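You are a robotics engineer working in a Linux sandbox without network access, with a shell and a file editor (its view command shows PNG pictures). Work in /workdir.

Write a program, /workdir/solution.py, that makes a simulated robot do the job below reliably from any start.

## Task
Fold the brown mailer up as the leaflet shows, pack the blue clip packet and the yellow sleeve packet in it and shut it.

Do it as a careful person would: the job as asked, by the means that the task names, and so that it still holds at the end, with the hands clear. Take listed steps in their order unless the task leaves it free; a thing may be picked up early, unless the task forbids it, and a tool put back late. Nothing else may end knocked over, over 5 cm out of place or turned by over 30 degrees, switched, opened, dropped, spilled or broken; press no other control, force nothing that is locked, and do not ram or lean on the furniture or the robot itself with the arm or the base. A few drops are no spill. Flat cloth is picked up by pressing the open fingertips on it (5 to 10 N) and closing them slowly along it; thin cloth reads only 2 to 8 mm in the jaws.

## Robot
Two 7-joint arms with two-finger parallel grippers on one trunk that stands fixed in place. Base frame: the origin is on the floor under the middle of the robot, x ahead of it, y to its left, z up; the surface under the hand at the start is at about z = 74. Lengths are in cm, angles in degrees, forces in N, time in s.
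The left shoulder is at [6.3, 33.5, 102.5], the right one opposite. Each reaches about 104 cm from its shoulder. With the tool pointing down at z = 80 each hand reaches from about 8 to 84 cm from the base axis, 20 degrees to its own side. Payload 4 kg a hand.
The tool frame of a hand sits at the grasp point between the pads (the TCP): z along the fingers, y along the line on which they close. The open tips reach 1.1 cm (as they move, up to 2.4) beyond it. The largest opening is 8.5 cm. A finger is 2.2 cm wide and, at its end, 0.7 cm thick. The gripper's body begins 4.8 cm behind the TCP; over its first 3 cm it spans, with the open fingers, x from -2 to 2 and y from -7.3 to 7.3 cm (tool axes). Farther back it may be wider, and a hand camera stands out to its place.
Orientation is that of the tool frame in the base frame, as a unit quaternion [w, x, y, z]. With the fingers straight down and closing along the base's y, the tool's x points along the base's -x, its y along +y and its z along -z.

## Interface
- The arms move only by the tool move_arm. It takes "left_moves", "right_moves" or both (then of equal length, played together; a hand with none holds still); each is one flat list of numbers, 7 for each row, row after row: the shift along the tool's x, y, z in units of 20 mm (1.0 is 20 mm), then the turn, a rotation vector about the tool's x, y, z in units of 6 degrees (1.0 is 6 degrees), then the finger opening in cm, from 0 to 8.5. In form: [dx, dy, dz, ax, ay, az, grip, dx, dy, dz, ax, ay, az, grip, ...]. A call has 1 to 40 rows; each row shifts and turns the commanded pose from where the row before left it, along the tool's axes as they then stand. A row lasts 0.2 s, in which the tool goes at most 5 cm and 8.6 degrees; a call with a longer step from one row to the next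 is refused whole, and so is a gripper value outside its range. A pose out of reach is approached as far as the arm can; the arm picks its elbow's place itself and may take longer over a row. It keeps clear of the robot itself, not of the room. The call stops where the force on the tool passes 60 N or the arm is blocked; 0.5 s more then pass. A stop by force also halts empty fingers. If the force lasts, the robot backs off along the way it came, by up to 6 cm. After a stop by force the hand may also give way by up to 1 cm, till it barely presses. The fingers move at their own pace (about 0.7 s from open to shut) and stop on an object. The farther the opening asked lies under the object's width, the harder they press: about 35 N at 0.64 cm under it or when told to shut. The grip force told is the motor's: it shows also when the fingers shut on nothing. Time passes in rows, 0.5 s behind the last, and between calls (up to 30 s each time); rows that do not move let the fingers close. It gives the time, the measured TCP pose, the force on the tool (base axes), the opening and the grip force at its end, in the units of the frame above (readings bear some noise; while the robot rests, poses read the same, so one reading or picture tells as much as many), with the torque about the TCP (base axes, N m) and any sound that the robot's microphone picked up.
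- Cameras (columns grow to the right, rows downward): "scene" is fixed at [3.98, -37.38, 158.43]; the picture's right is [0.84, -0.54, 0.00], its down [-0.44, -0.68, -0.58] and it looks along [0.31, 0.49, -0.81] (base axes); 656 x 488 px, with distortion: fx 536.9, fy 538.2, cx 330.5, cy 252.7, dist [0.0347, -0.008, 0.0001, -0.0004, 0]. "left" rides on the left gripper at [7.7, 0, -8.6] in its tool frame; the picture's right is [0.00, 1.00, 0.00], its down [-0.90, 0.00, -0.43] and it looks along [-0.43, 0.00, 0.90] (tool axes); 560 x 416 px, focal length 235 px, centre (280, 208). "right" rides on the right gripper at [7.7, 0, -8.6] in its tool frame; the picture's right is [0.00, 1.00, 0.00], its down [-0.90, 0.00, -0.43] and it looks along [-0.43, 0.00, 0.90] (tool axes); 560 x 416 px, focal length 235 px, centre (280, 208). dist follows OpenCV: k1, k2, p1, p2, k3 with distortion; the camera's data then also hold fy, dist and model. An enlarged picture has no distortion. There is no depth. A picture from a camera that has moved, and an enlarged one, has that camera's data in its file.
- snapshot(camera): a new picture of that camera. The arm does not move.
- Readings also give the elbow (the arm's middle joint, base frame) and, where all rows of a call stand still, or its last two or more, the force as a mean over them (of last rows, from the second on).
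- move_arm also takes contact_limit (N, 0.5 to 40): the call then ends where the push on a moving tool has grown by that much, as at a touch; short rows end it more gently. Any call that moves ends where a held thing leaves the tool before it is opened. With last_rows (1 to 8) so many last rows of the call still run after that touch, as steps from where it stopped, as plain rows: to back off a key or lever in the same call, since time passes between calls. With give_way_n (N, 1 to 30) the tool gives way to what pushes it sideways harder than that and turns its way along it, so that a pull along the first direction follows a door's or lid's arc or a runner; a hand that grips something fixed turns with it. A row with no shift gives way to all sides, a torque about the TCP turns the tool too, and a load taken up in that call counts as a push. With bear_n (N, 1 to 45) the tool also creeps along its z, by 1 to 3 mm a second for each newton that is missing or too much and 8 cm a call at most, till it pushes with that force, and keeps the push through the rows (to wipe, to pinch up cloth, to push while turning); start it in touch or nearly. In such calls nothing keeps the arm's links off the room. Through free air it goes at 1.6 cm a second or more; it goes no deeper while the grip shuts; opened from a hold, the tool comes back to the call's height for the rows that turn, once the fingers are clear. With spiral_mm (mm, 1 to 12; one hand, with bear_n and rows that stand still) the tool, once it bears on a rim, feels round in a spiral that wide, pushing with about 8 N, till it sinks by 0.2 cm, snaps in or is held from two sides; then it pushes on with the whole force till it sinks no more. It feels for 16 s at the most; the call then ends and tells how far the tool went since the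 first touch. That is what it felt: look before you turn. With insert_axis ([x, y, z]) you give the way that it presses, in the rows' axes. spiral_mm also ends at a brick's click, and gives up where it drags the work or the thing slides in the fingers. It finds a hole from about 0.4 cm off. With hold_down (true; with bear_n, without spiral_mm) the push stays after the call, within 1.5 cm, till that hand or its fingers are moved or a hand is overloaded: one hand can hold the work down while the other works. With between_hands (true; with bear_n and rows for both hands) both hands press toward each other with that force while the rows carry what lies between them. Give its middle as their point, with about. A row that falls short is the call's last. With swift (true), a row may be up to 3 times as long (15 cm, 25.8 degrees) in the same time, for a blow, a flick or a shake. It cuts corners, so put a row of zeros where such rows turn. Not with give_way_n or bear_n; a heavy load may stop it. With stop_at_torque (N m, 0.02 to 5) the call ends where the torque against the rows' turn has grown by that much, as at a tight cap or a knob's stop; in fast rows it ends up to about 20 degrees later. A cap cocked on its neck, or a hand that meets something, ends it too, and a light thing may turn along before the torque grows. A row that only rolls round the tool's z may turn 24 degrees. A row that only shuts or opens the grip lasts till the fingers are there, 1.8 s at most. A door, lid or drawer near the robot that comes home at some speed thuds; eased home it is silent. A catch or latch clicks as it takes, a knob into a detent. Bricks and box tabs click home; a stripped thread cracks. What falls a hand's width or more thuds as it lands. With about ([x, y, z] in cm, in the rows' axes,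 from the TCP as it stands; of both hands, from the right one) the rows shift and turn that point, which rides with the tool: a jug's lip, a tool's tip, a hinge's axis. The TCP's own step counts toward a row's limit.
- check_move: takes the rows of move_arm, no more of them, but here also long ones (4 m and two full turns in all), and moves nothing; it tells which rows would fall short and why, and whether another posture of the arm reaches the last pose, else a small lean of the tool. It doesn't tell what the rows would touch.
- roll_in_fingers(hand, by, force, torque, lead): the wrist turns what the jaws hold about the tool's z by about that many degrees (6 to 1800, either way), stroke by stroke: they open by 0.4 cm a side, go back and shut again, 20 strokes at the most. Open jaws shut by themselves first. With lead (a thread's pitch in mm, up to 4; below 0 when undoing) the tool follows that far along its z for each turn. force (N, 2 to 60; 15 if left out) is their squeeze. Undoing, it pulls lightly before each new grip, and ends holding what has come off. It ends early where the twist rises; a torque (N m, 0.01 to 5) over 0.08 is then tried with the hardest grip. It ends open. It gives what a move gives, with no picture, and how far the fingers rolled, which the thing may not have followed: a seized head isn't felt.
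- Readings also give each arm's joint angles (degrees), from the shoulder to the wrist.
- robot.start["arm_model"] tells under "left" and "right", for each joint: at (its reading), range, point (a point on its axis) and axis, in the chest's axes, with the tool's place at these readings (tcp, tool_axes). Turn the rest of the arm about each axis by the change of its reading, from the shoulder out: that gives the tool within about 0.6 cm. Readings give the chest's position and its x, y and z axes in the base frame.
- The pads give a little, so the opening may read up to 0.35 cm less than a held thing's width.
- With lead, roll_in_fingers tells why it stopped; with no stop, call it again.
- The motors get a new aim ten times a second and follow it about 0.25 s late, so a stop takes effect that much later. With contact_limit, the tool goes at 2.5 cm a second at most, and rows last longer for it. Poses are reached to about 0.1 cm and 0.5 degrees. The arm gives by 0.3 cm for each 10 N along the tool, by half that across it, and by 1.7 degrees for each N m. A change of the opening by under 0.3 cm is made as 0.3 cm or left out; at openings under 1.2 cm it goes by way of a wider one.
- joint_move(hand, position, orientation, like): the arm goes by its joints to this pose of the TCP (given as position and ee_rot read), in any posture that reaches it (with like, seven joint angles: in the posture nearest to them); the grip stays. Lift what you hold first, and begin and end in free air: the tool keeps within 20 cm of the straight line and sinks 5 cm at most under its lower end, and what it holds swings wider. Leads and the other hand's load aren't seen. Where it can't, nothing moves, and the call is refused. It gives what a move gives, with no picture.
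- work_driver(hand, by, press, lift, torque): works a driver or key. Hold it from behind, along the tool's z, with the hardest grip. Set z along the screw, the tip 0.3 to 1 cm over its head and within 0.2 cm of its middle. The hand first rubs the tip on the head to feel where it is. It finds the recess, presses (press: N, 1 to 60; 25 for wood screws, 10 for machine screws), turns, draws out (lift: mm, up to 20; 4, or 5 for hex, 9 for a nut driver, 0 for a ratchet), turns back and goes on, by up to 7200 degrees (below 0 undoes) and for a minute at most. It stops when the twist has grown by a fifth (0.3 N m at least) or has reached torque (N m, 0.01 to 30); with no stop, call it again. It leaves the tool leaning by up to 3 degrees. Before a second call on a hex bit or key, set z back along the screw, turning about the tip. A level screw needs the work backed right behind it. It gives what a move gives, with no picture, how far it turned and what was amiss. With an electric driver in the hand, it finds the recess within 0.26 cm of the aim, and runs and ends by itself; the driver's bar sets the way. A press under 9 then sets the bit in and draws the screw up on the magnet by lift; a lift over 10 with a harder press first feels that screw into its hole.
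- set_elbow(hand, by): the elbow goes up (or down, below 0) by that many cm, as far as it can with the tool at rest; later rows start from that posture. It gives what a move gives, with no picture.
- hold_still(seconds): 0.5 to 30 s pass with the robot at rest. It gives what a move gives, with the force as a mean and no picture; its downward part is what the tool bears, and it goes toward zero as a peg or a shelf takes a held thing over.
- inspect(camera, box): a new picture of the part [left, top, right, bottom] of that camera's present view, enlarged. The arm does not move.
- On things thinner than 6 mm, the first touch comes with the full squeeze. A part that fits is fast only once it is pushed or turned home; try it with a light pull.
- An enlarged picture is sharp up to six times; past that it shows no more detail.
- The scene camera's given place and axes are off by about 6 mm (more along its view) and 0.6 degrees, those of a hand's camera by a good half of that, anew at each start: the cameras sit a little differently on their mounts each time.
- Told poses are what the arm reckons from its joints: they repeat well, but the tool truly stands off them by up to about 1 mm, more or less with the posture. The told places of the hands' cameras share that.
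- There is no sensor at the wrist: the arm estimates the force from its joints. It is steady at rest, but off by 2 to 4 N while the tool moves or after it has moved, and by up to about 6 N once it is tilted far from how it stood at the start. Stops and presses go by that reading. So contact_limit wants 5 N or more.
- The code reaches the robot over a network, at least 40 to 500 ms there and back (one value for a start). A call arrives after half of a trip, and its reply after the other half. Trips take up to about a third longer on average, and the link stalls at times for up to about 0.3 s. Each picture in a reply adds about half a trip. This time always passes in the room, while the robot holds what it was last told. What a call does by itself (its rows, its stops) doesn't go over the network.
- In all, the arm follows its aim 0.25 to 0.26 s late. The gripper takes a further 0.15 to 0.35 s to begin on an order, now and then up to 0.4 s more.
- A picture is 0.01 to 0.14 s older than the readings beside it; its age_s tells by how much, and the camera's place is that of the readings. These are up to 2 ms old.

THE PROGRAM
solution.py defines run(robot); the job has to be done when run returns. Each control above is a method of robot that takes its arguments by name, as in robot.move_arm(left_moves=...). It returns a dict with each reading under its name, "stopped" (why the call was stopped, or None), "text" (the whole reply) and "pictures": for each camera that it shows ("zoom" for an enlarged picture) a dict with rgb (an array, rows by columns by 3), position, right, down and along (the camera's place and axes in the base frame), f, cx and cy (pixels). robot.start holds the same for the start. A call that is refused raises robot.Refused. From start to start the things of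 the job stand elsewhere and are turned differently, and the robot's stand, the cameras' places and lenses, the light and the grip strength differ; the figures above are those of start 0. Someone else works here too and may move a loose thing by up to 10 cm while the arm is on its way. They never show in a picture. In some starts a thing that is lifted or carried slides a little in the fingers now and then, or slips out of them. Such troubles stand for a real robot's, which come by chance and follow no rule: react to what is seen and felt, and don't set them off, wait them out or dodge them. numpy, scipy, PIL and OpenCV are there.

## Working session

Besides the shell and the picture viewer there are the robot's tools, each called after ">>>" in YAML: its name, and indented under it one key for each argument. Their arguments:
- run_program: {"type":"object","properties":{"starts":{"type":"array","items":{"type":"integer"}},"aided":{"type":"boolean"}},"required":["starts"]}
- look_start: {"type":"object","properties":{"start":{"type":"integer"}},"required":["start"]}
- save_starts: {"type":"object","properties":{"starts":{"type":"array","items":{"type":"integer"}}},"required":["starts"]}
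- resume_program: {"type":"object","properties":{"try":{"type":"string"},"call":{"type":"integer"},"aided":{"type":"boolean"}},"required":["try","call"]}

Start 0 reads:
time: 0.0
left_position: [53.32, 32.98, 99.54]
left_ee_rot: [0.0, 0.0, 1.0, 0.0]
left_force: [0.0, 0.0, 0.0]
left_moment: [0.0, 0.0, 0.0]
left_grip_width: 8.52
left_grip_force: 0.1
left_joint angles: [29.9, 29.4, 48.0, 85.5, -22.2, 74.9, -159.8]
left_elbow: [24.69, 23.1, 138.89]
right_position: [50.97, -18.8, 102.72]
right_ee_rot: [0.0, 0.0, 1.0, 0.0]
right_force: [0.0, 0.0, 0.0]
right_moment: [0.0, 0.0, 0.0]
right_grip_width: 8.52
right_grip_force: 0.0
right_joint angles: [-10.4, 30.1, -46.4, 79.3, 21.7, 79.6, 144.1]
right_elbow: [26.3, -37.51, 139.09]
chest position: [-0.01, 0.02, 102.49]
chest axes: [[1.0, 0.0, 0.0], [0.0, 1.0, 0.0], [0.0, 0.0, 1.0]]
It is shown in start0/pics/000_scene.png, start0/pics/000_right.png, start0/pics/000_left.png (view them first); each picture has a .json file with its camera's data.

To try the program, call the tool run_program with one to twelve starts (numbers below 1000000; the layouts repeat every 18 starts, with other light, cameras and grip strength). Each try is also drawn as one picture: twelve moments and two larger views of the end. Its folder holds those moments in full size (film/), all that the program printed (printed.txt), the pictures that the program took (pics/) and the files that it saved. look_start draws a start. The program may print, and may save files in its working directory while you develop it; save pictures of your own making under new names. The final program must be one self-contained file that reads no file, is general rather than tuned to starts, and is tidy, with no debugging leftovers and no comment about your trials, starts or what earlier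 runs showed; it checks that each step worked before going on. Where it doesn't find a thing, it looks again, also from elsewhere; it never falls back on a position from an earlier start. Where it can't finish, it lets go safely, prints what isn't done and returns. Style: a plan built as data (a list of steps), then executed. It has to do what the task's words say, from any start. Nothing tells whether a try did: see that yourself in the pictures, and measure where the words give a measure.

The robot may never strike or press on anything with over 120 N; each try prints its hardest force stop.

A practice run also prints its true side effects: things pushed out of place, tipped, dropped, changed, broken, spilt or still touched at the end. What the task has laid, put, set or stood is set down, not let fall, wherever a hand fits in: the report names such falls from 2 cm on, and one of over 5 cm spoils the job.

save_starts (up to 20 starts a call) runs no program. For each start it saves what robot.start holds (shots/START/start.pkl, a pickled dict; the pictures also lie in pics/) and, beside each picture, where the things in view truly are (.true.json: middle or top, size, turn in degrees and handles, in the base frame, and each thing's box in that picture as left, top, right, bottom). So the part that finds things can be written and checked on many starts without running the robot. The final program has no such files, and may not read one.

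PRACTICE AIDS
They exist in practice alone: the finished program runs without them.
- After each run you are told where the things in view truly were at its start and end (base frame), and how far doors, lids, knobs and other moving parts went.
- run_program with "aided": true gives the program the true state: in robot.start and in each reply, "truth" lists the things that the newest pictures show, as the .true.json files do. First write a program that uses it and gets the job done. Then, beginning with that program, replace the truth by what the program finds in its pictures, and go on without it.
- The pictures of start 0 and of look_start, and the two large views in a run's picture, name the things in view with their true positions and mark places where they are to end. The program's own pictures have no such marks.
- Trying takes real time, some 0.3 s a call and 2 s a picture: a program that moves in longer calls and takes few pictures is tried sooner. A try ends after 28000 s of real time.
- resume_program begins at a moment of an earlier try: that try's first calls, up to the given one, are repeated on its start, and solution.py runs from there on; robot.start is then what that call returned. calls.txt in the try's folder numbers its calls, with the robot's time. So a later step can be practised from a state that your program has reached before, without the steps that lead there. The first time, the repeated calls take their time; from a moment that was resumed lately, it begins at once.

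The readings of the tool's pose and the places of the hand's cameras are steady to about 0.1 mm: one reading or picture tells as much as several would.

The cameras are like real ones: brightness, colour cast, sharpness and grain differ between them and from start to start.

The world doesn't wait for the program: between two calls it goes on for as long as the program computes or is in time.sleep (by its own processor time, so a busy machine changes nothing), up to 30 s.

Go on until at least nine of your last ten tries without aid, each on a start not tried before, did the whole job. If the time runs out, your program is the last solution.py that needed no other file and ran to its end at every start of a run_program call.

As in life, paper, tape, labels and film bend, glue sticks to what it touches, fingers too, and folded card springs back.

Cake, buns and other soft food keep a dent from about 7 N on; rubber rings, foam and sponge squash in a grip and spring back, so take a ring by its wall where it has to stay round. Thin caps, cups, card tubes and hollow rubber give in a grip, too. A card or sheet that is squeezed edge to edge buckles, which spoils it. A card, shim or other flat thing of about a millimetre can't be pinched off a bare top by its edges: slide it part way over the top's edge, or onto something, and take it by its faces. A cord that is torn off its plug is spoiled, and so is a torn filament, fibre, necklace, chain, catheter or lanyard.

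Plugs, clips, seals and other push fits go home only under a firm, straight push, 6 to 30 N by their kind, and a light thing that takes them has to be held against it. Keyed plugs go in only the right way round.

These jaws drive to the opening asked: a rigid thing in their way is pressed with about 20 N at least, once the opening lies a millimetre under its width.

```bash
cd /workdir; ls -laR . | head -50; for f in start0/pics/*.json; do echo $f; cat $f; echo; done
```

```text
.:
total 16
drwxr-xr-x  4 agent agent 4096 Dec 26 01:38 .
drwxr-xr-x 22 root  root  4096 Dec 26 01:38 ..
drwxr-xr-x  2 agent agent 4096 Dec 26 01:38 pics
drwxr-xr-x  3 agent agent 4096 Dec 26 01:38 start0

./pics:
total 8
drwxr-xr-x 2 agent agent 4096 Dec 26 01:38 .
drwxr-xr-x 4 agent agent 4096 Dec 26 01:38 ..

./start0:
total 12
drwxr-xr-x 3 agent agent 4096 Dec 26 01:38 .
drwxr-xr-x 4 agent agent 4096 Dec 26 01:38 ..
drwxr-xr-x 2 agent agent 4096 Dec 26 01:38 pics

./start0/pics:
total 1092
drwxr-xr-x 2 agent agent   4096 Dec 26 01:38 .
drwxr-xr-x 3 agent agent   4096 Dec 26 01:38 ..
-rw-r--r-- 1 agent agent    194 Jan  1  1970 000_left.json
-rw-r--r-- 1 agent agent 335181 Jan  1  1970 000_left.png
-rw-r--r-- 1 agent agent    194 Jan  1  1970 000_right.json
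-rw-r--r-- 1 agent agent 296437 Jan  1  1970 000_right.png
-rw-r--r-- 1 agent agent    274 Jan  1  1970 000_scene.json
-rw-r--r-- 1 agent agent 461311 Jan  1  1970 000_scene.png
start0/pics/000_left.json
{"position": [45.57, 33.0, 108.07], "right": [0.0008, 1.0, -0.0006], "down": [0.9029, -0.0004, 0.4297], "along": [0.4297, -0.0008, -0.9029], "f": 234.6, "cx": 280.0, "cy": 208.0, "age_s": 0.053}
start0/pics/000_right.json
{"position": [43.34, -18.85, 111.32], "right": [0.0004, 1.0, -0.0002], "down": [0.903, -0.0003, 0.4297], "along": [0.4297, -0.0003, -0.903], "f": 234.6, "cx": 280.0, "cy": 208.0, "age_s": 0.043}
start0/pics/000_scene.json
{"position": [3.98, -37.38, 158.43], "right": [0.8408, -0.5413, 0.0], "down": [-0.4403, -0.6839, -0.5818], "along": [0.3149, 0.4892, -0.8133], "f": 536.9, "cx": 330.5, "cy": 252.7, "fy": 538.2, "dist": [0.0347, -0.008, 0.0001, -0.0004, 0], "model": "radial", "age_s": 0.054}
```

View /workdir/start0/pics/000_scene.png

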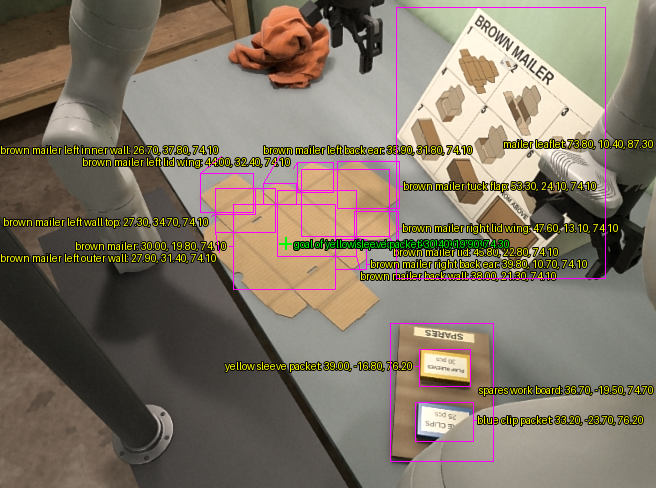

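View /workdir/start0/pics/000_right.png

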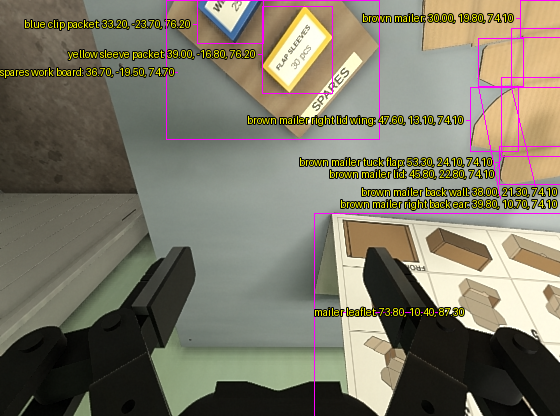

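View /workdir/start0/pics/000_left.png

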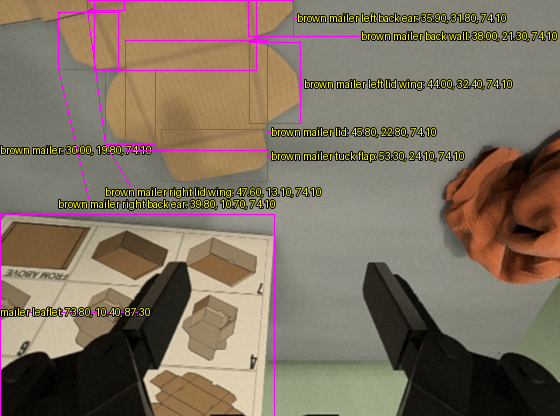

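>>> save_starts:
  starts: [0,1,2,3,4,5,6,7,8,9,10,11,12,13,14,15,16,17]

```text
shots/0: start.pkl, pics/000_scene.true.json, pics/000_right.true.json, pics/000_left.true.json
shots/1: start.pkl, pics/000_scene.true.json, pics/000_right.true.json, pics/000_left.true.json
shots/2: start.pkl, pics/000_scene.true.json, pics/000_right.true.json, pics/000_left.true.json
shots/3: start.pkl, pics/000_scene.true.json, pics/000_right.true.json, pics/000_left.true.json
shots/4: start.pkl, pics/000_scene.true.json, pics/000_right.true.json, pics/000_left.true.json
shots/5: start.pkl, pics/000_scene.true.json, pics/000_right.true.json, pics/000_left.true.json
shots/6: start.pkl, pics/000_scene.true.json, pics/000_right.true.json, pics/000_left.true.json
shots/7: start.pkl, pics/000_scene.true.json, pics/000_right.true.json, pics/000_left.true.json
shots/8: start.pkl, pics/000_scene.true.json, pics/000_right.true.json, pics/000_left.true.json
shots/9: start.pkl, pics/000_scene.true.json, pics/000_right.true.json, pics/000_left.true.json
shots/10: start.pkl, pics/000_scene.true.json, pics/000_right.true.json, pics/000_left.true.json
shots/11: start.pkl, pics/000_scene.true.json, pics/000_right.true.json, pics/000_left.true.json
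shots/12: start.pkl, pics/000_scene.true.json, pics/000_right.true.json, pics/000_left.true.json
shots/13: start.pkl, pics/000_scene.true.json, pics/000_right.true.json, pics/000_left.true.json
shots/14: start.pkl, pics/000_scene.true.json, pics/000_right.true.json, pics/000_left.true.json
shots/15: start.pkl, pics/000_scene.true.json, pics/000_right.true.json, pics/000_left.true.json
shots/16: start.pkl, pics/000_scene.true.json, pics/000_right.true.json, pics/000_left.true.json
shots/17: start.pkl, pics/000_scene.true.json, pics/000_right.true.json, pics/000_left.true.json
```

```bash
cd /workdir; nproc; free -g; python3 -c "import sys, numpy, scipy, cv2, PIL; print(sys.version, numpy.__version__, scipy.__version__, cv2.__version__, PIL.__version__)"; pip list 2>/dev/null | head -60
```

```text
2
               total        used        free      shared  buff/cache   available
Mem:               3           0           3           0           0           3
Swap:              0           0           0
3.13.15 (main, Aug  5 2026, 12:25:43) [GCC 15.3.0] 2.3.5 1.16.1 4.12.0 12.3.0
```

```bash
cd /workdir; ls -R shots/0; cat shots/0/pics/000_scene.true.json; echo; python3 -c "
import pickle
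d=pickle.load(open('shots/0/start.pkl','rb'))
for k,v in d.items():
    if k=='pictures':
        for c,p in v.items(): print(c,{a:(b.shape if a=='rgb' else b) for a,b in p.items()})
    else: print(k,':',v)
"
```

```text
shots/0:
pics
start.pkl

shots/0/pics:
000_left.json
000_left.png
000_left.true.json
000_right.json
000_right.png
000_right.true.json
000_scene.json
000_scene.png
000_scene.true.json
{"time_s": 0.0, "things": [{"name": "brown mailer", "centre": [30.0, 19.8, 74.1], "size": [17.6, 10.3, 0.3], "yaw": -79.0, "tilt": 0, "foot_top_z": [74.0, 74.3], "box": [233, 204, 335, 289]}, {"name": "blue clip packet", "centre": [33.2, -23.7, 76.2], "size": [8.2, 5.0, 1.7], "yaw": 140.0, "tilt": 0, "foot_top_z": [75.4, 77.1], "box": [415, 402, 473, 441]}, {"name": "brown mailer inside", "top": [30.4, 19.9, 74.3], "size": [13.2, 7.6], "yaw": -79.0}, {"name": "yellow sleeve packet", "centre": [39.0, -16.8, 76.2], "size": [7.8, 4.6, 1.7], "yaw": 140.0, "tilt": 0, "foot_top_z": [75.4, 77.1], "box": [419, 349, 470, 386]}, {"name": "brown mailer tuck flap", "centre": [53.3, 24.1, 74.1], "handles": [[55.0, 24.5, 74.1]], "moves": "turns", "axis": [0.18, -0.98, 0.0], "pivot": [50.7, 23.7, 74.1], "now": -0.0, "shut_open": [90.0, 0.0], "box": [337, 161, 399, 208]}, {"name": "brown mailer left lid wing", "centre": [44.0, 32.4, 74.1], "handles": [[44.7, 34.6, 74.1]], "moves": "turns", "axis": [0.98, 0.18, 0.0], "pivot": [44.3, 30.3, 74.1], "now": 0.0, "shut_open": [90.0, 0.0], "box": [297, 162, 333, 192]}, {"name": "brown mailer lid", "centre": [45.8, 22.8, 74.1], "moves": "turns", "axis": [0.18, -0.98, 0.0], "pivot": [40.9, 21.8, 74.1], "now": -0.0, "shut_open": [90.0, 0.0], "box": [301, 169, 389, 236]}, {"name": "brown mailer left back ear", "centre": [35.9, 31.8, 74.1], "handles":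 [[35.2, 33.4, 74.1]], "moves": "turns", "axis": [0.98, 0.18, 0.0], "pivot": [36.5, 29.7, 74.1], "now": 0.0, "shut_open": [90.0, 0.0], "box": [263, 183, 296, 204]}, {"name": "spares work board", "centre": [36.7, -19.5, 74.7], "size": [15.0, 22.0, 1.4], "yaw": 140.0, "tilt": 0, "foot_top_z": [74.0, 75.4], "box": [390, 323, 493, 461]}, {"name": "brown mailer back wall", "centre": [38.0, 21.3, 74.1], "moves": "turns", "axis": [0.18, -0.98, 0.0], "pivot": [35.1, 20.8, 74.1], "now": -0.0, "shut_open": [90.0, 0.0], "box": [277, 190, 356, 256]}, {"name": "brown mailer right lid wing", "centre": [47.6, 13.1, 74.1], "handles": [[49.0, 11.2, 74.1]], "moves": "turns", "axis": [-0.98, -0.18, 0.0], "pivot": [47.1, 15.2, 74.1], "now": 0.0, "shut_open": [90.0, 0.0], "box": [354, 211, 398, 241]}, {"name": "mailer leaflet", "centre": [73.8, 10.4, 87.3], "size": [42.0, 19.3, 26.5], "yaw": -95.0, "tilt": 0, "foot_top_z": [74.0, 100.5], "box": [396, 7, 605, 278]}, {"name": "brown mailer left outer wall", "centre": [27.9, 31.4, 74.1], "moves": "turns", "axis": [0.98, 0.18, 0.0], "pivot": [28.4, 28.5, 74.1], "now": -0.0, "shut_open": [90.0, 0.0], "box": [215, 188, 275, 232]}, {"name": "brown mailer right back ear", "centre": [39.8, 10.7, 74.1], "handles": [[39.8, 9.0, 74.1]], "moves": "turns", "axis": [-0.98, -0.18, 0.0], "pivot": [39.6, 13.0, 74.1], "now": 0.0, "shut_open": [90.0, 0.0], "box": [335, 239, 366, 269]}, {"name": "brown mailer left wall top", "centre": [27.3, 34.7, 74.1], "moves": "turns", "axis": [0.98, 0.18, 0.0], "pivot": [27.4, 34.3, 74.1], "now": -0.0, "shut_open": [90.0, 0.0], "box": [215, 188, 255, 214]}, {"name": "brown mailer left inner wall", "centre": [26.7, 37.8, 74.1], "handles": [[26.3, 39.9, 74.1]], "moves": "turns", "axis": [0.98, 0.18, 0.0], "pivot": [27.2, 35.0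, 74.1], "now": -0.0, "shut_open": [90.0, 0.0], "box": [200, 173, 253, 212]}]}
stopped : None
text : time: 0.0
left_position: [53.32, 32.98, 99.54]
left_ee_rot: [0.0, 0.0, 1.0, 0.0]
left_force: [0.0, 0.0, 0.0]
left_moment: [0.0, 0.0, 0.0]
left_grip_width: 8.52
left_grip_force: 0.1
left_joint angles: [29.9, 29.4, 48.0, 85.5, -22.2, 74.9, -159.8]
left_elbow: [24.69, 23.1, 138.89]
right_position: [50.97, -18.8, 102.72]
right_ee_rot: [0.0, 0.0, 1.0, 0.0]
right_force: [0.0, 0.0, 0.0]
right_moment: [0.0, 0.0, 0.0]
right_grip_width: 8.52
right_grip_force: 0.0
right_joint angles: [-10.4, 30.1, -46.4, 79.3, 21.7, 79.6, 144.1]
right_elbow: [26.3, -37.51, 139.09]
chest position: [-0.01, 0.02, 102.49]
chest axes: [[1.0, 0.0, 0.0], [0.0, 1.0, 0.0], [0.0, 0.0, 1.0]]
time : 0.0
left_position : [53.32, 32.98, 99.54]
left_ee_rot : [0.0, 0.0, 1.0, 0.0]
left_force : [0.0, 0.0, 0.0]
left_moment : [0.0, 0.0, 0.0]
left_grip_width : 8.52
left_grip_force : 0.1
left_joint angles : [29.9, 29.4, 48.0, 85.5, -22.2, 74.9, -159.8]
left_elbow : [24.69, 23.1, 138.89]
right_position : [50.97, -18.8, 102.72]
right_ee_rot : [0.0, 0.0, 1.0, 0.0]
right_force : [0.0, 0.0, 0.0]
right_moment : [0.0, 0.0, 0.0]
right_grip_width : 8.52
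right_grip_force : 0.0
right_joint angles : [-10.4, 30.1, -46.4, 79.3, 21.7, 79.6, 144.1]
right_elbow : [26.3, -37.51, 139.09]
chest position : [-0.01, 0.02, 102.49]
chest axes : [[1.0, 0.0, 0.0], [0.0, 1.0, 0.0], [0.0, 0.0, 1.0]]
scene {'position': array([  3.98, -37.38, 158.43]), 'right': array([ 0.8408, -0.5413,  0.    ]), 'down': array([-0.4403, -0.6839, -0.5818]), 'along': array([ 0.3149,  0.4892, -0.8133]), 'f': 536.9, 'cx': 330.5, 'cy': 252.7, 'fy': 538.2, 'dist': array([ 0.0347, -0.008 ,  0.0001, -0.0004,  0.    ]), 'model': 'radial', 'age_s': 0.054, 'rgb': (488, 656, 3)}
right {'position': array([ 43.34, -18.85, 111.32]), 'right': array([ 4.e-04,  1.e+00, -2.e-04]), 'down': array([ 9.030e-01, -3.000e-04,  4.297e-01]), 'along': array([ 4.297e-01, -3.000e-04, -9.030e-01]), 'f': 234.6, 'cx': 280.0, 'cy': 208.0, 'age_s': 0.043, 'rgb': (416, 560, 3)}
left {'position': array([ 45.57,  33.  , 108.07]), 'right': array([ 8.e-04,  1.e+00, -6.e-04]), 'down': array([ 9.029e-01, -4.000e-04,  4.297e-01]), 'along': array([ 4.297e-01, -8.000e-04, -9.029e-01]), 'f': 234.6, 'cx': 280.0, 'cy': 208.0, 'age_s': 0.053, 'rgb': (416, 560, 3)}
arm_model : {'left': {'at': [29.9, 29.44, 47.97, 85.53, -22.23, 74.9, -159.81], 'range': [[-175.0, 175.0], [-126.0, 126.0], [-175.0, 175.0], [2.0, 145.0], [-175.0, 175.0], [-117.0, 117.0], [-175.0, 175.0]], 'point': [[6.0, 33.0, -12.84], [6.27, 33.47, 0.0], [15.55, 28.86, 18.32], [24.66, 23.13, 36.41], [43.7, 29.5, 30.75], [53.3, 33.01, 28.0], [53.31, 32.99, 11.25]], 'axis': [[0.0, 0.0, -1.0], [0.4985, 0.8669, 0.0], [0.4261, -0.245, 0.8708], [-0.227, 0.9029, 0.3651], [0.9063, 0.3331, -0.2602], [-0.345, 0.9386, -0.0003], [0.0004, -0.0002, -1.0]], 'slides': [False, False, False, False, False, False, False], 'tcp': [53.32, 32.99, -2.95], 'tool_axes':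 [[-1.0, 0.0001, -0.0004], [0.0001, 1.0, -0.0002], [0.0004, -0.0002, -1.0]]}, 'right': {'at': [-10.42, 30.14, -46.37, 79.28, 21.69, 79.63, 144.12], 'range': [[-175.0, 175.0], [-126.0, 126.0], [-175.0, 175.0], [2.0, 145.0], [-175.0, 175.0], [-117.0, 117.0], [-175.0, 175.0]], 'point': [[6.0, -33.0, -12.84], [5.9, -33.53, 0.0], [16.18, -36.07, 18.19], [26.26, -37.47, 36.62], [42.56, -24.95, 33.11], [50.99, -18.83, 31.21], [50.99, -18.81, 14.46]], 'axis': [[0.0, 0.0, 1.0], [0.1808, 0.9835, 0.0], [-0.4939, 0.0908, -0.8648], [-0.4909, 0.7918, 0.3635], [-0.7971, -0.5766, 0.1795], [-0.5861, 0.8102, -0.0001], [-0.0004, -0.0002, 1.0]], 'slides': [False, False, False, False, False, False, False], 'tcp': [50.99, -18.81, 0.26], 'tool_axes': [[-1.0, 0.0, -0.0004], [0.0, 1.0, 0.0002], [0.0004, 0.0002, -1.0]]}}
```

```bash
cd /workdir; mkdir -p tmp; python3 -c "
import pickle, numpy as np, cv2
for g in range(3):
    ims=[]
    for s in range(g*6,g*6+6):
        d=pickle.load(open(f'shots/{s}/start.pkl','rb'))
        im=d['pictures']['scene']['rgb'].copy()
        cv2.putText(im,str(s),(10,30),0,1,(255,0,0),2)
        ims.append(im)
    m=np.vstack([np.hstack(ims[:3]),np.hstack(ims[3:])])
    cv2.imwrite(f'tmp/scenes{g}.png',m[:,:,::-1])
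"
```

```text
(no output)
```

View /workdir/tmp/scenes0.png

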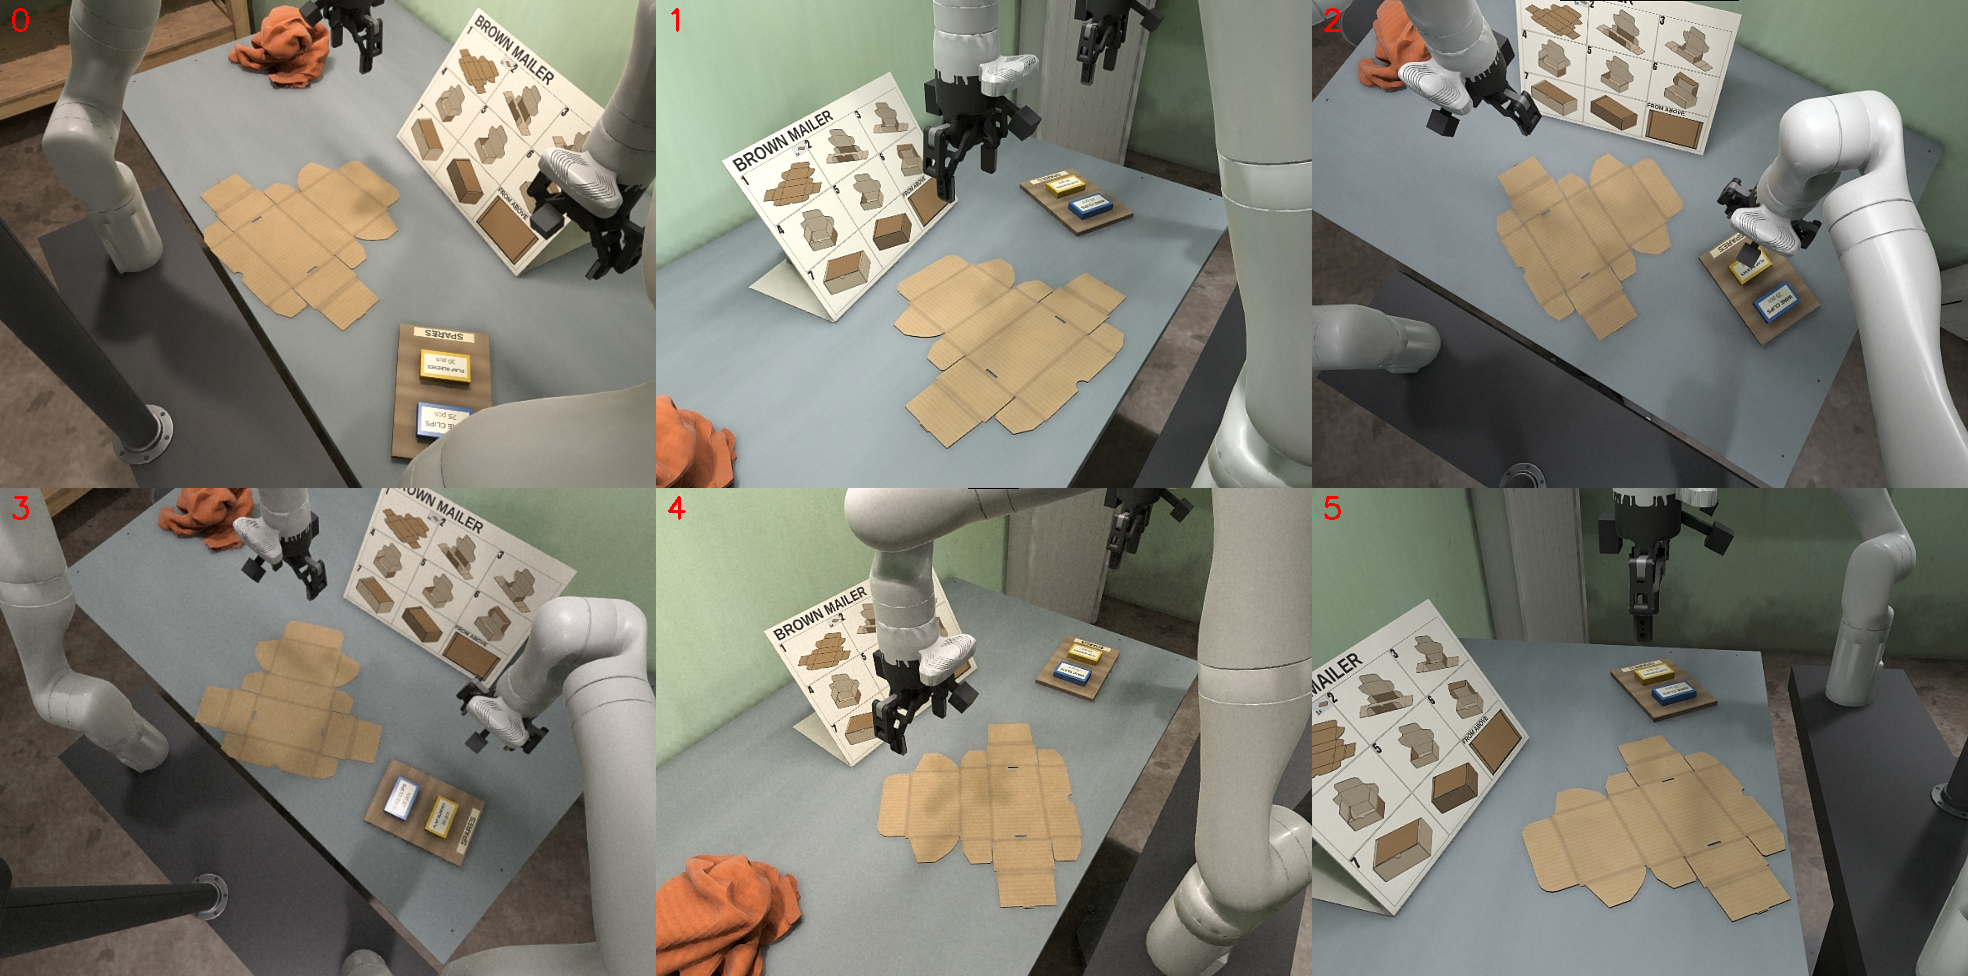

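View /workdir/tmp/scenes1.png

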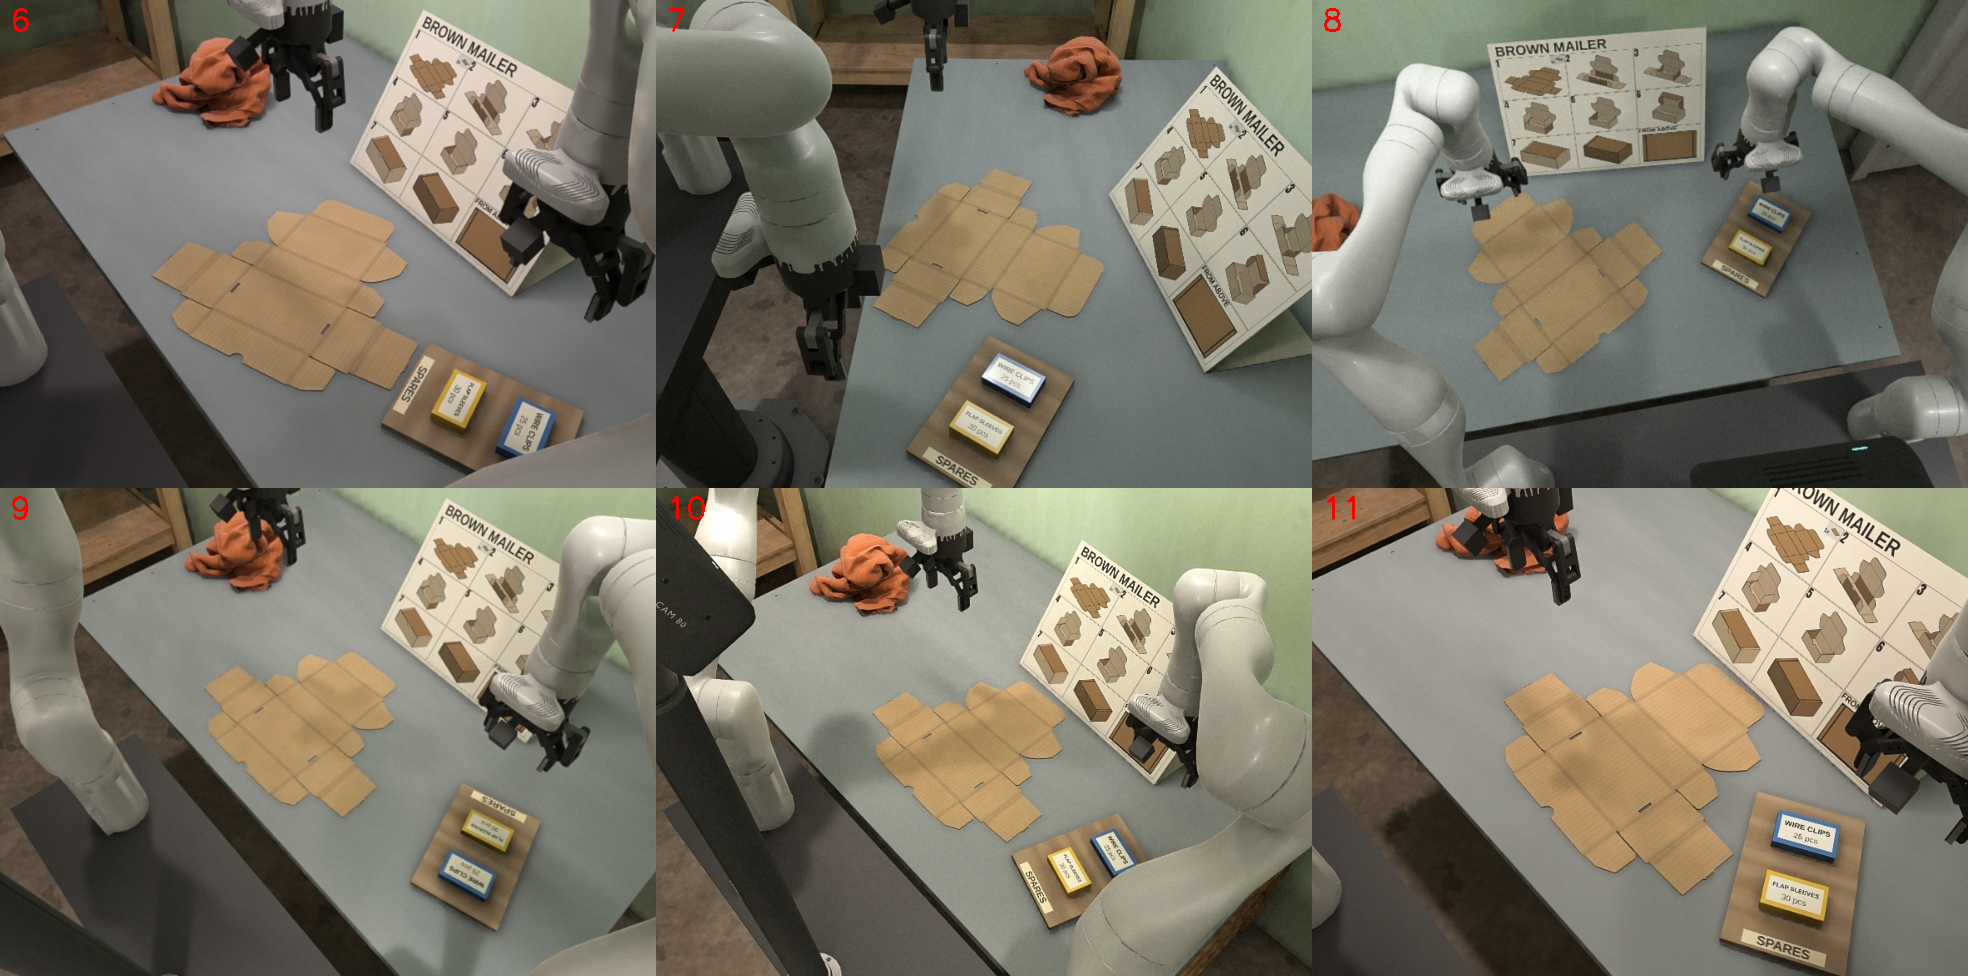

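View /workdir/tmp/scenes2.png

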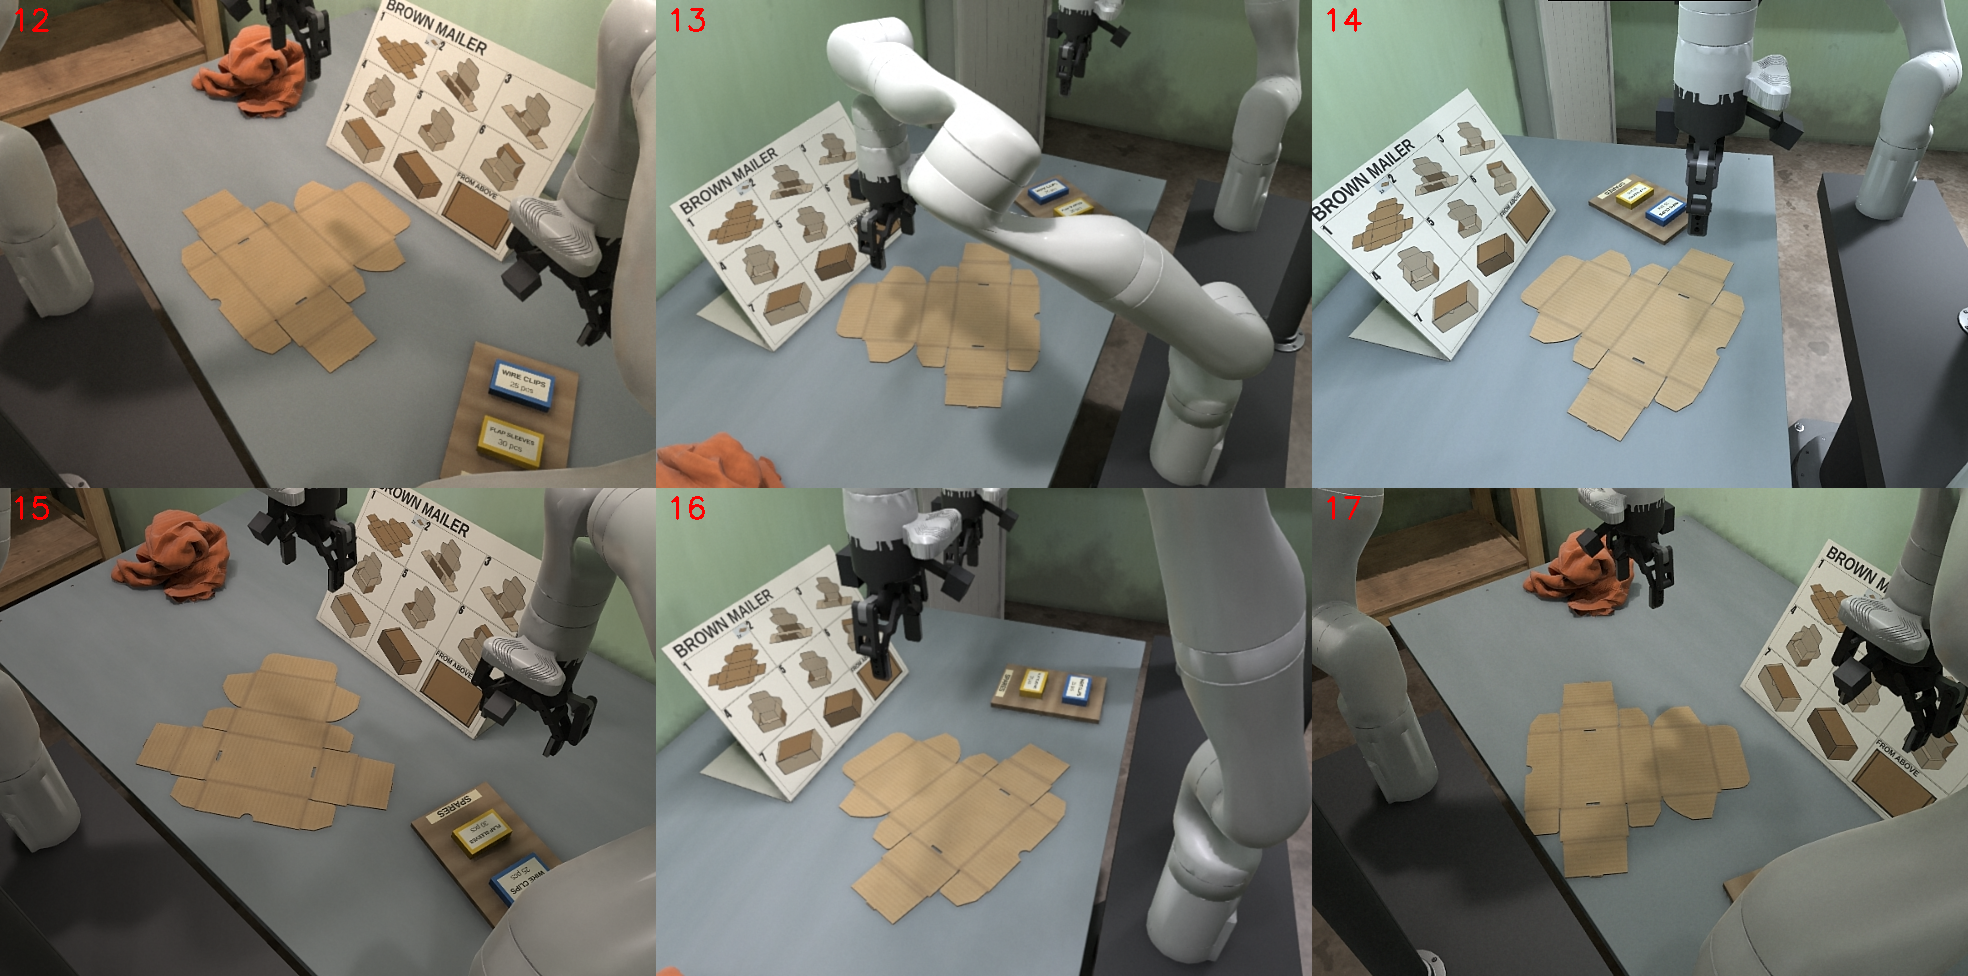

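```bash
cd /workdir; cat > tmp/tab.py <<'E'
import json,glob,pickle,numpy as np
for s in range(18):
    T={}
    for c in ('scene','left','right'):
        for t in json.load(open(f'shots/{s}/pics/000_{c}.true.json'))['things']: T[t['name']]=t
    d=pickle.load(open(f'shots/{s}/start.pkl','rb'))
    f=lambda n:(T[n]['centre'],T[n]['yaw'],T[n]['size']) if n in T else None
    print(s,'M',f('brown mailer'),'\n   B',f('blue clip packet'),'Y',f('yellow sleeve packet'),'\n   board',f('spares work board'),'leaf',f('mailer leaflet'))
    print('   L',d['left_position'],'R',d['right_position'],'chest',d['chest position'],d['arm_model']['left']['point'][1],d['arm_model']['right']['point'][1], 'f',d['pictures']['left']['f'],d['pictures']['left']['rgb'].shape)
    if s==0: allT=T
    else: allT.update(T)
print(list(allT))
E
python3 tmp/tab.py
```

```text
0 M ([30.0, 19.8, 74.1], -79.0, [17.6, 10.3, 0.3]) 
   B ([33.2, -23.7, 76.2], 140.0, [8.2, 5.0, 1.7]) Y ([39.0, -16.8, 76.2], 140.0, [7.8, 4.6, 1.7]) 
   board ([36.7, -19.5, 74.7], 140.0, [15.0, 22.0, 1.4]) leaf ([73.8, 10.4, 87.3], -95.0, [42.0, 19.3, 26.5])
   L [53.32, 32.98, 99.54] R [50.97, -18.8, 102.72] chest [-0.01, 0.02, 102.49] [6.27, 33.47, 0.0] [5.9, -33.53, 0.0] f 234.6 (416, 560, 3)
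1 M ([39.3, 21.2, 74.1], -100.0, [17.6, 10.3, 0.3]) 
   B ([48.3, -18.6, 76.2], 65.0, [8.2, 5.0, 1.7]) Y ([56.5, -22.4, 76.2], 65.0, [7.8, 4.6, 1.7]) 
   board ([53.3, -20.9, 74.7], 65.0, [15.0, 22.0, 1.4]) leaf None
   L [48.91, 23.64, 102.76] R [50.96, -18.78, 104.47] chest [-0.01, -0.02, 102.48] [5.94, 33.53, 0.0] [5.9, -33.53, 0.0] f 234.6 (416, 560, 3)
2 M ([38.6, 18.3, 74.1], -117.0, [17.6, 10.3, 0.3]) 
   B ([49.5, -25.7, 76.2], 154.0, [8.2, 5.0, 1.7]) Y ([53.5, -17.6, 76.2], 154.0, [7.8, 4.6, 1.7]) 
   board ([52.0, -20.8, 74.7], 154.0, [15.0, 22.0, 1.4]) leaf None
   L [46.36, 28.4, 108.14] R [52.65, -13.41, 101.34] chest [0.01, -0.0, 102.47] [5.72, 33.46, 0.0] [6.0, -33.54, 0.0] f 234.6 (416, 560, 3)
3 M ([32.1, 14.6, 74.1], -60.0, [17.6, 10.3, 0.3]) 
   B ([36.6, -15.6, 76.2], 18.0, [8.2, 5.0, 1.7]) Y ([39.4, -24.2, 76.2], 18.0, [7.8, 4.6, 1.7]) 
   board ([38.3, -20.9, 74.7], 18.0, [15.0, 22.0, 1.4]) leaf None
   L [48.03, 25.45, 101.0] R [51.18, -18.46, 98.39] chest [-0.02, 0.0, 102.5] [5.74, 33.47, 0.0] [5.9, -33.53, 0.0] f 234.6 (416, 560, 3)
4 M ([40.5, 23.0, 74.1], -54.0, [17.6, 10.3, 0.3]) 
   B ([48.4, -16.5, 76.2], 6.0, [8.2, 5.0, 1.7]) Y ([49.2, -25.4, 76.2], 6.0, [7.8, 4.6, 1.7]) 
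   board ([48.9, -21.9, 74.7], 6.0, [15.0, 22.0, 1.4]) leaf None
   L [50.96, 36.47, 99.31] R [42.86, -16.65, 107.23] chest [-0.01, 0.01, 102.5] [6.26, 33.47, 0.0] [5.91, -33.53, 0.0] f 234.6 (416, 560, 3)
5 M ([38.3, 6.7, 74.1], -61.0, [17.6, 10.3, 0.3]) 
   B ([43.0, -26.8, 76.2], 32.0, [8.2, 5.0, 1.7]) Y ([47.9, -34.4, 76.2], 32.0, [7.8, 4.6, 1.7]) 
   board ([46.0, -31.4, 74.7], 32.0, [15.0, 22.0, 1.4]) leaf None
   L [45.03, 9.27, 107.93] R [46.21, -28.58, 103.08] chest [0.01, -0.01, 102.47] [6.16, 33.51, 0.0] [5.64, -33.4, 0.0] f 234.6 (416, 560, 3)
6 M ([40.9, 18.2, 74.1], -68.0, [17.6, 10.3, 0.3]) 
   B ([53.1, -19.0, 76.2], -158.0, [8.2, 5.0, 1.7]) Y ([49.7, -10.7, 76.2], -158.0, [7.8, 4.6, 1.7]) 
   board ([51.0, -13.9, 74.7], -158.0, [15.0, 22.0, 1.4]) leaf None
   L [49.39, 22.72, 103.79] R [51.64, -16.89, 102.92] chest [-0.0, 0.01, 102.48] [5.81, 33.5, 0.0] [5.93, -33.53, 0.0] f 234.6 (416, 560, 3)
7 M ([58.8, 17.3, 74.1], -118.0, [17.6, 10.3, 0.3]) 
   B ([68.1, -14.1, 76.2], -30.0, [8.2, 5.0, 1.7]) Y ([63.6, -21.8, 76.2], -30.0, [7.8, 4.6, 1.7]) 
   board ([65.4, -18.8, 74.7], -30.0, [15.0, 22.0, 1.4]) leaf None
   L [55.19, 31.86, 100.22] R [49.07, -23.39, 100.36] chest [-0.0, 0.01, 102.47] [5.72, 33.46, 0.0] [5.77, -33.49, 0.0] f 234.6 (416, 560, 3)
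8 M ([41.0, 20.7, 74.1], -60.0, [17.6, 10.3, 0.3]) 
   B ([51.3, -23.7, 76.2], -131.0, [8.2, 5.0, 1.7]) Y ([44.5, -17.8, 76.2], -131.0, [7.8, 4.6, 1.7]) 
   board ([47.1, -20.1, 74.7], -131.0, [15.0, 22.0, 1.4]) leaf None
   L [54.71, 30.68, 99.42] R [51.93, -16.03, 98.63] chest [-0.0, 0.0, 102.47] [5.79, 33.49, 0.0] [5.95, -33.54, 0.0] f 234.6 (416, 560, 3)
9 M ([38.3, 26.0, 74.1], -88.0, [17.6, 10.3, 0.3]) 
   B ([41.9, -17.3, 76.2], 107.0, [8.2, 5.0, 1.7]) Y ([50.5, -14.7, 76.2], 107.0, [7.8, 4.6, 1.7]) 
   board ([47.1, -15.7, 74.7], 107.0, [15.0, 22.0, 1.4]) leaf None
   L [49.06, 39.08, 105.44] R [53.15, -11.34, 97.29] chest [0.0, 0.01, 102.48] [6.14, 33.52, 0.0] [6.07, -33.53, 0.0] f 234.6 (416, 560, 3)
10 M ([39.0, 18.6, 74.1], -91.0, [17.6, 10.3, 0.3]) 
   B ([45.9, -17.6, 76.2], -109.0, [8.2, 5.0, 1.7]) Y ([37.4, -14.7, 76.2], -109.0, [7.8, 4.6, 1.7]) 
   board ([40.7, -15.8, 74.7], -109.0, [15.0, 22.0, 1.4]) leaf None
   L [52.51, 34.3, 99.62] R [51.07, -18.62, 99.24] chest [0.0, -0.01, 102.48] [5.64, 33.4, 0.0] [5.89, -33.53, 0.0] f 234.6 (416, 560, 3)
11 M ([47.0, 21.4, 74.1], -93.0, [17.6, 10.3, 0.3]) 
   B ([58.3, -5.3, 76.2], -61.0, [8.2, 5.0, 1.7]) Y ([50.5, -9.6, 76.2], -61.0, [7.8, 4.6, 1.7]) 
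   board ([53.5, -7.9, 74.7], -61.0, [15.0, 22.0, 1.4]) leaf None
   L [50.37, 37.44, 97.87] R [52.22, -14.8, 103.76] chest [-0.0, 0.01, 102.47] [6.29, 33.45, 0.0] [5.99, -33.54, 0.0] f 234.6 (416, 560, 3)
12 M ([35.9, 18.6, 74.1], -84.0, [17.6, 10.3, 0.3]) 
   B ([54.2, -20.1, 76.2], -54.0, [8.2, 5.0, 1.7]) Y ([46.9, -25.4, 76.2], -54.0, [7.8, 4.6, 1.7]) 
   board ([49.8, -23.3, 74.7], -54.0, [15.0, 22.0, 1.4]) leaf ([74.3, 21.4, 87.3], -79.0, [42.0, 19.3, 26.5])
   L [47.19, 26.95, 105.87] R [49.83, -21.65, 100.58] chest [0.01, -0.01, 102.49] [5.73, 33.46, 0.0] [5.81, -33.5, 0.0] f 234.6 (416, 560, 3)
13 M ([46.1, 16.7, 74.1], -70.0, [17.6, 10.3, 0.3]) 
   B ([46.8, -24.0, 76.2], -123.0, [8.2, 5.0, 1.7]) Y ([39.2, -19.1, 76.2], -123.0, [7.8, 4.6, 1.7]) 
   board ([42.2, -21.0, 74.7], -123.0, [15.0, 22.0, 1.4]) leaf None
   L [54.85, 30.37, 98.49] R [42.05, -18.71, 106.55] chest [0.01, 0.0, 102.5] [5.7, 33.45, 0.0] [5.86, -33.52, 0.0] f 234.6 (416, 560, 3)
14 M ([48.2, 8.9, 74.1], -110.0, [17.6, 10.3, 0.3]) 
   B ([51.6, -21.6, 76.2], 59.0, [8.2, 5.0, 1.7]) Y ([59.3, -26.3, 76.2], 59.0, [7.8, 4.6, 1.7]) 
   board ([56.3, -24.5, 74.7], 59.0, [15.0, 22.0, 1.4]) leaf None
   L [43.29, 15.51, 105.11] R [46.57, -27.97, 107.24] chest [-0.0, -0.01, 102.48] [5.98, 33.54, 0.0] [5.66, -33.41, 0.0] f 234.6 (416, 560, 3)
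15 M ([36.6, 17.4, 74.1], -58.0, [17.6, 10.3, 0.3]) 
   B ([47.2, -25.5, 76.2], 165.0, [8.2, 5.0, 1.7]) Y ([49.5, -16.8, 76.2], 165.0, [7.8, 4.6, 1.7]) 
   board ([48.6, -20.1, 74.7], 165.0, [15.0, 22.0, 1.4]) leaf ([76.5, 15.6, 87.3], -95.0, [42.0, 19.3, 26.5])
   L [50.61, 19.8, 104.41] R [52.13, -15.54, 97.78] chest [0.0, 0.01, 102.49] [5.93, 33.53, 0.0] [5.98, -33.54, 0.0] f 234.6 (416, 560, 3)
16 M ([39.4, 23.0, 74.1], -114.0, [17.6, 10.3, 0.3]) 
   B ([29.6, -15.0, 76.2], 93.0, [8.2, 5.0, 1.7]) Y ([38.6, -14.5, 76.2], 93.0, [7.8, 4.6, 1.7]) 
   board ([35.1, -14.7, 74.7], 93.0, [15.0, 22.0, 1.4]) leaf ([77.7, 7.2, 87.3], -94.0, [42.0, 19.3, 26.5])
   L [46.94, 27.39, 107.3] R [52.76, -12.96, 99.78] chest [-0.01, -0.0, 102.48] [5.74, 33.47, 0.0] [6.01, -33.54, 0.0] f 234.6 (416, 560, 3)
17 M ([32.4, 18.3, 74.1], -119.0, [17.6, 10.3, 0.3]) 
   B ([39.9, -20.6, 76.2], 78.0, [8.2, 5.0, 1.7]) Y ([48.7, -22.5, 76.2], 78.0, [7.8, 4.6, 1.7]) 
   board ([45.3, -21.8, 74.7], 78.0, [15.0, 22.0, 1.4]) leaf ([74.6, -2.6, 87.3], -93.0, [42.0, 19.3, 26.5])
   L [47.78, 25.92, 99.63] R [51.64, -16.94, 103.83] chest [-0.01, -0.0, 102.47] [5.82, 33.51, 0.0] [5.94, -33.53, 0.0] f 234.6 (416, 560, 3)
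['brown mailer', 'blue clip packet', 'brown mailer inside', 'yellow sleeve packet', 'brown mailer tuck flap', 'brown mailer left lid wing', 'brown mailer lid', 'brown mailer left back ear', 'spares work board', 'brown mailer back wall', 'brown mailer right lid wing', 'mailer leaflet', 'brown mailer left outer wall', 'brown mailer right back ear', 'brown mailer left wall top', 'brown mailer left inner wall', 'brown mailer front wall', 'brown mailer left front ear', 'brown mailer right inner wall', 'brown mailer right wall top', 'brown mailer right outer wall', 'brown mailer right front ear']
```

```bash
cd /workdir; cat > solution.py <<'E'
import numpy as np, cv2, json
def run(robot):
    for k,v in robot.start.items():
        if k=='truth':
            for t in (v['things'] if isinstance(v,dict) else v): print(t)
    for i,b in enumerate([[170,25,400,180],[175,50,255,100],[245,45,325,95],[315,40,395,90],[175,88,255,138],[245,85,325,135],[315,80,395,130],[180,130,260,180],[250,125,330,175],[320,120,400,170],[150,185,360,385]]):
        r=robot.inspect(camera='scene',box=b)
        print(r['pictures'].keys(), r['pictures']['zoom']['rgb'].shape, r['time'])
    print(r['text'])
E
```

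```text
(no output)
```

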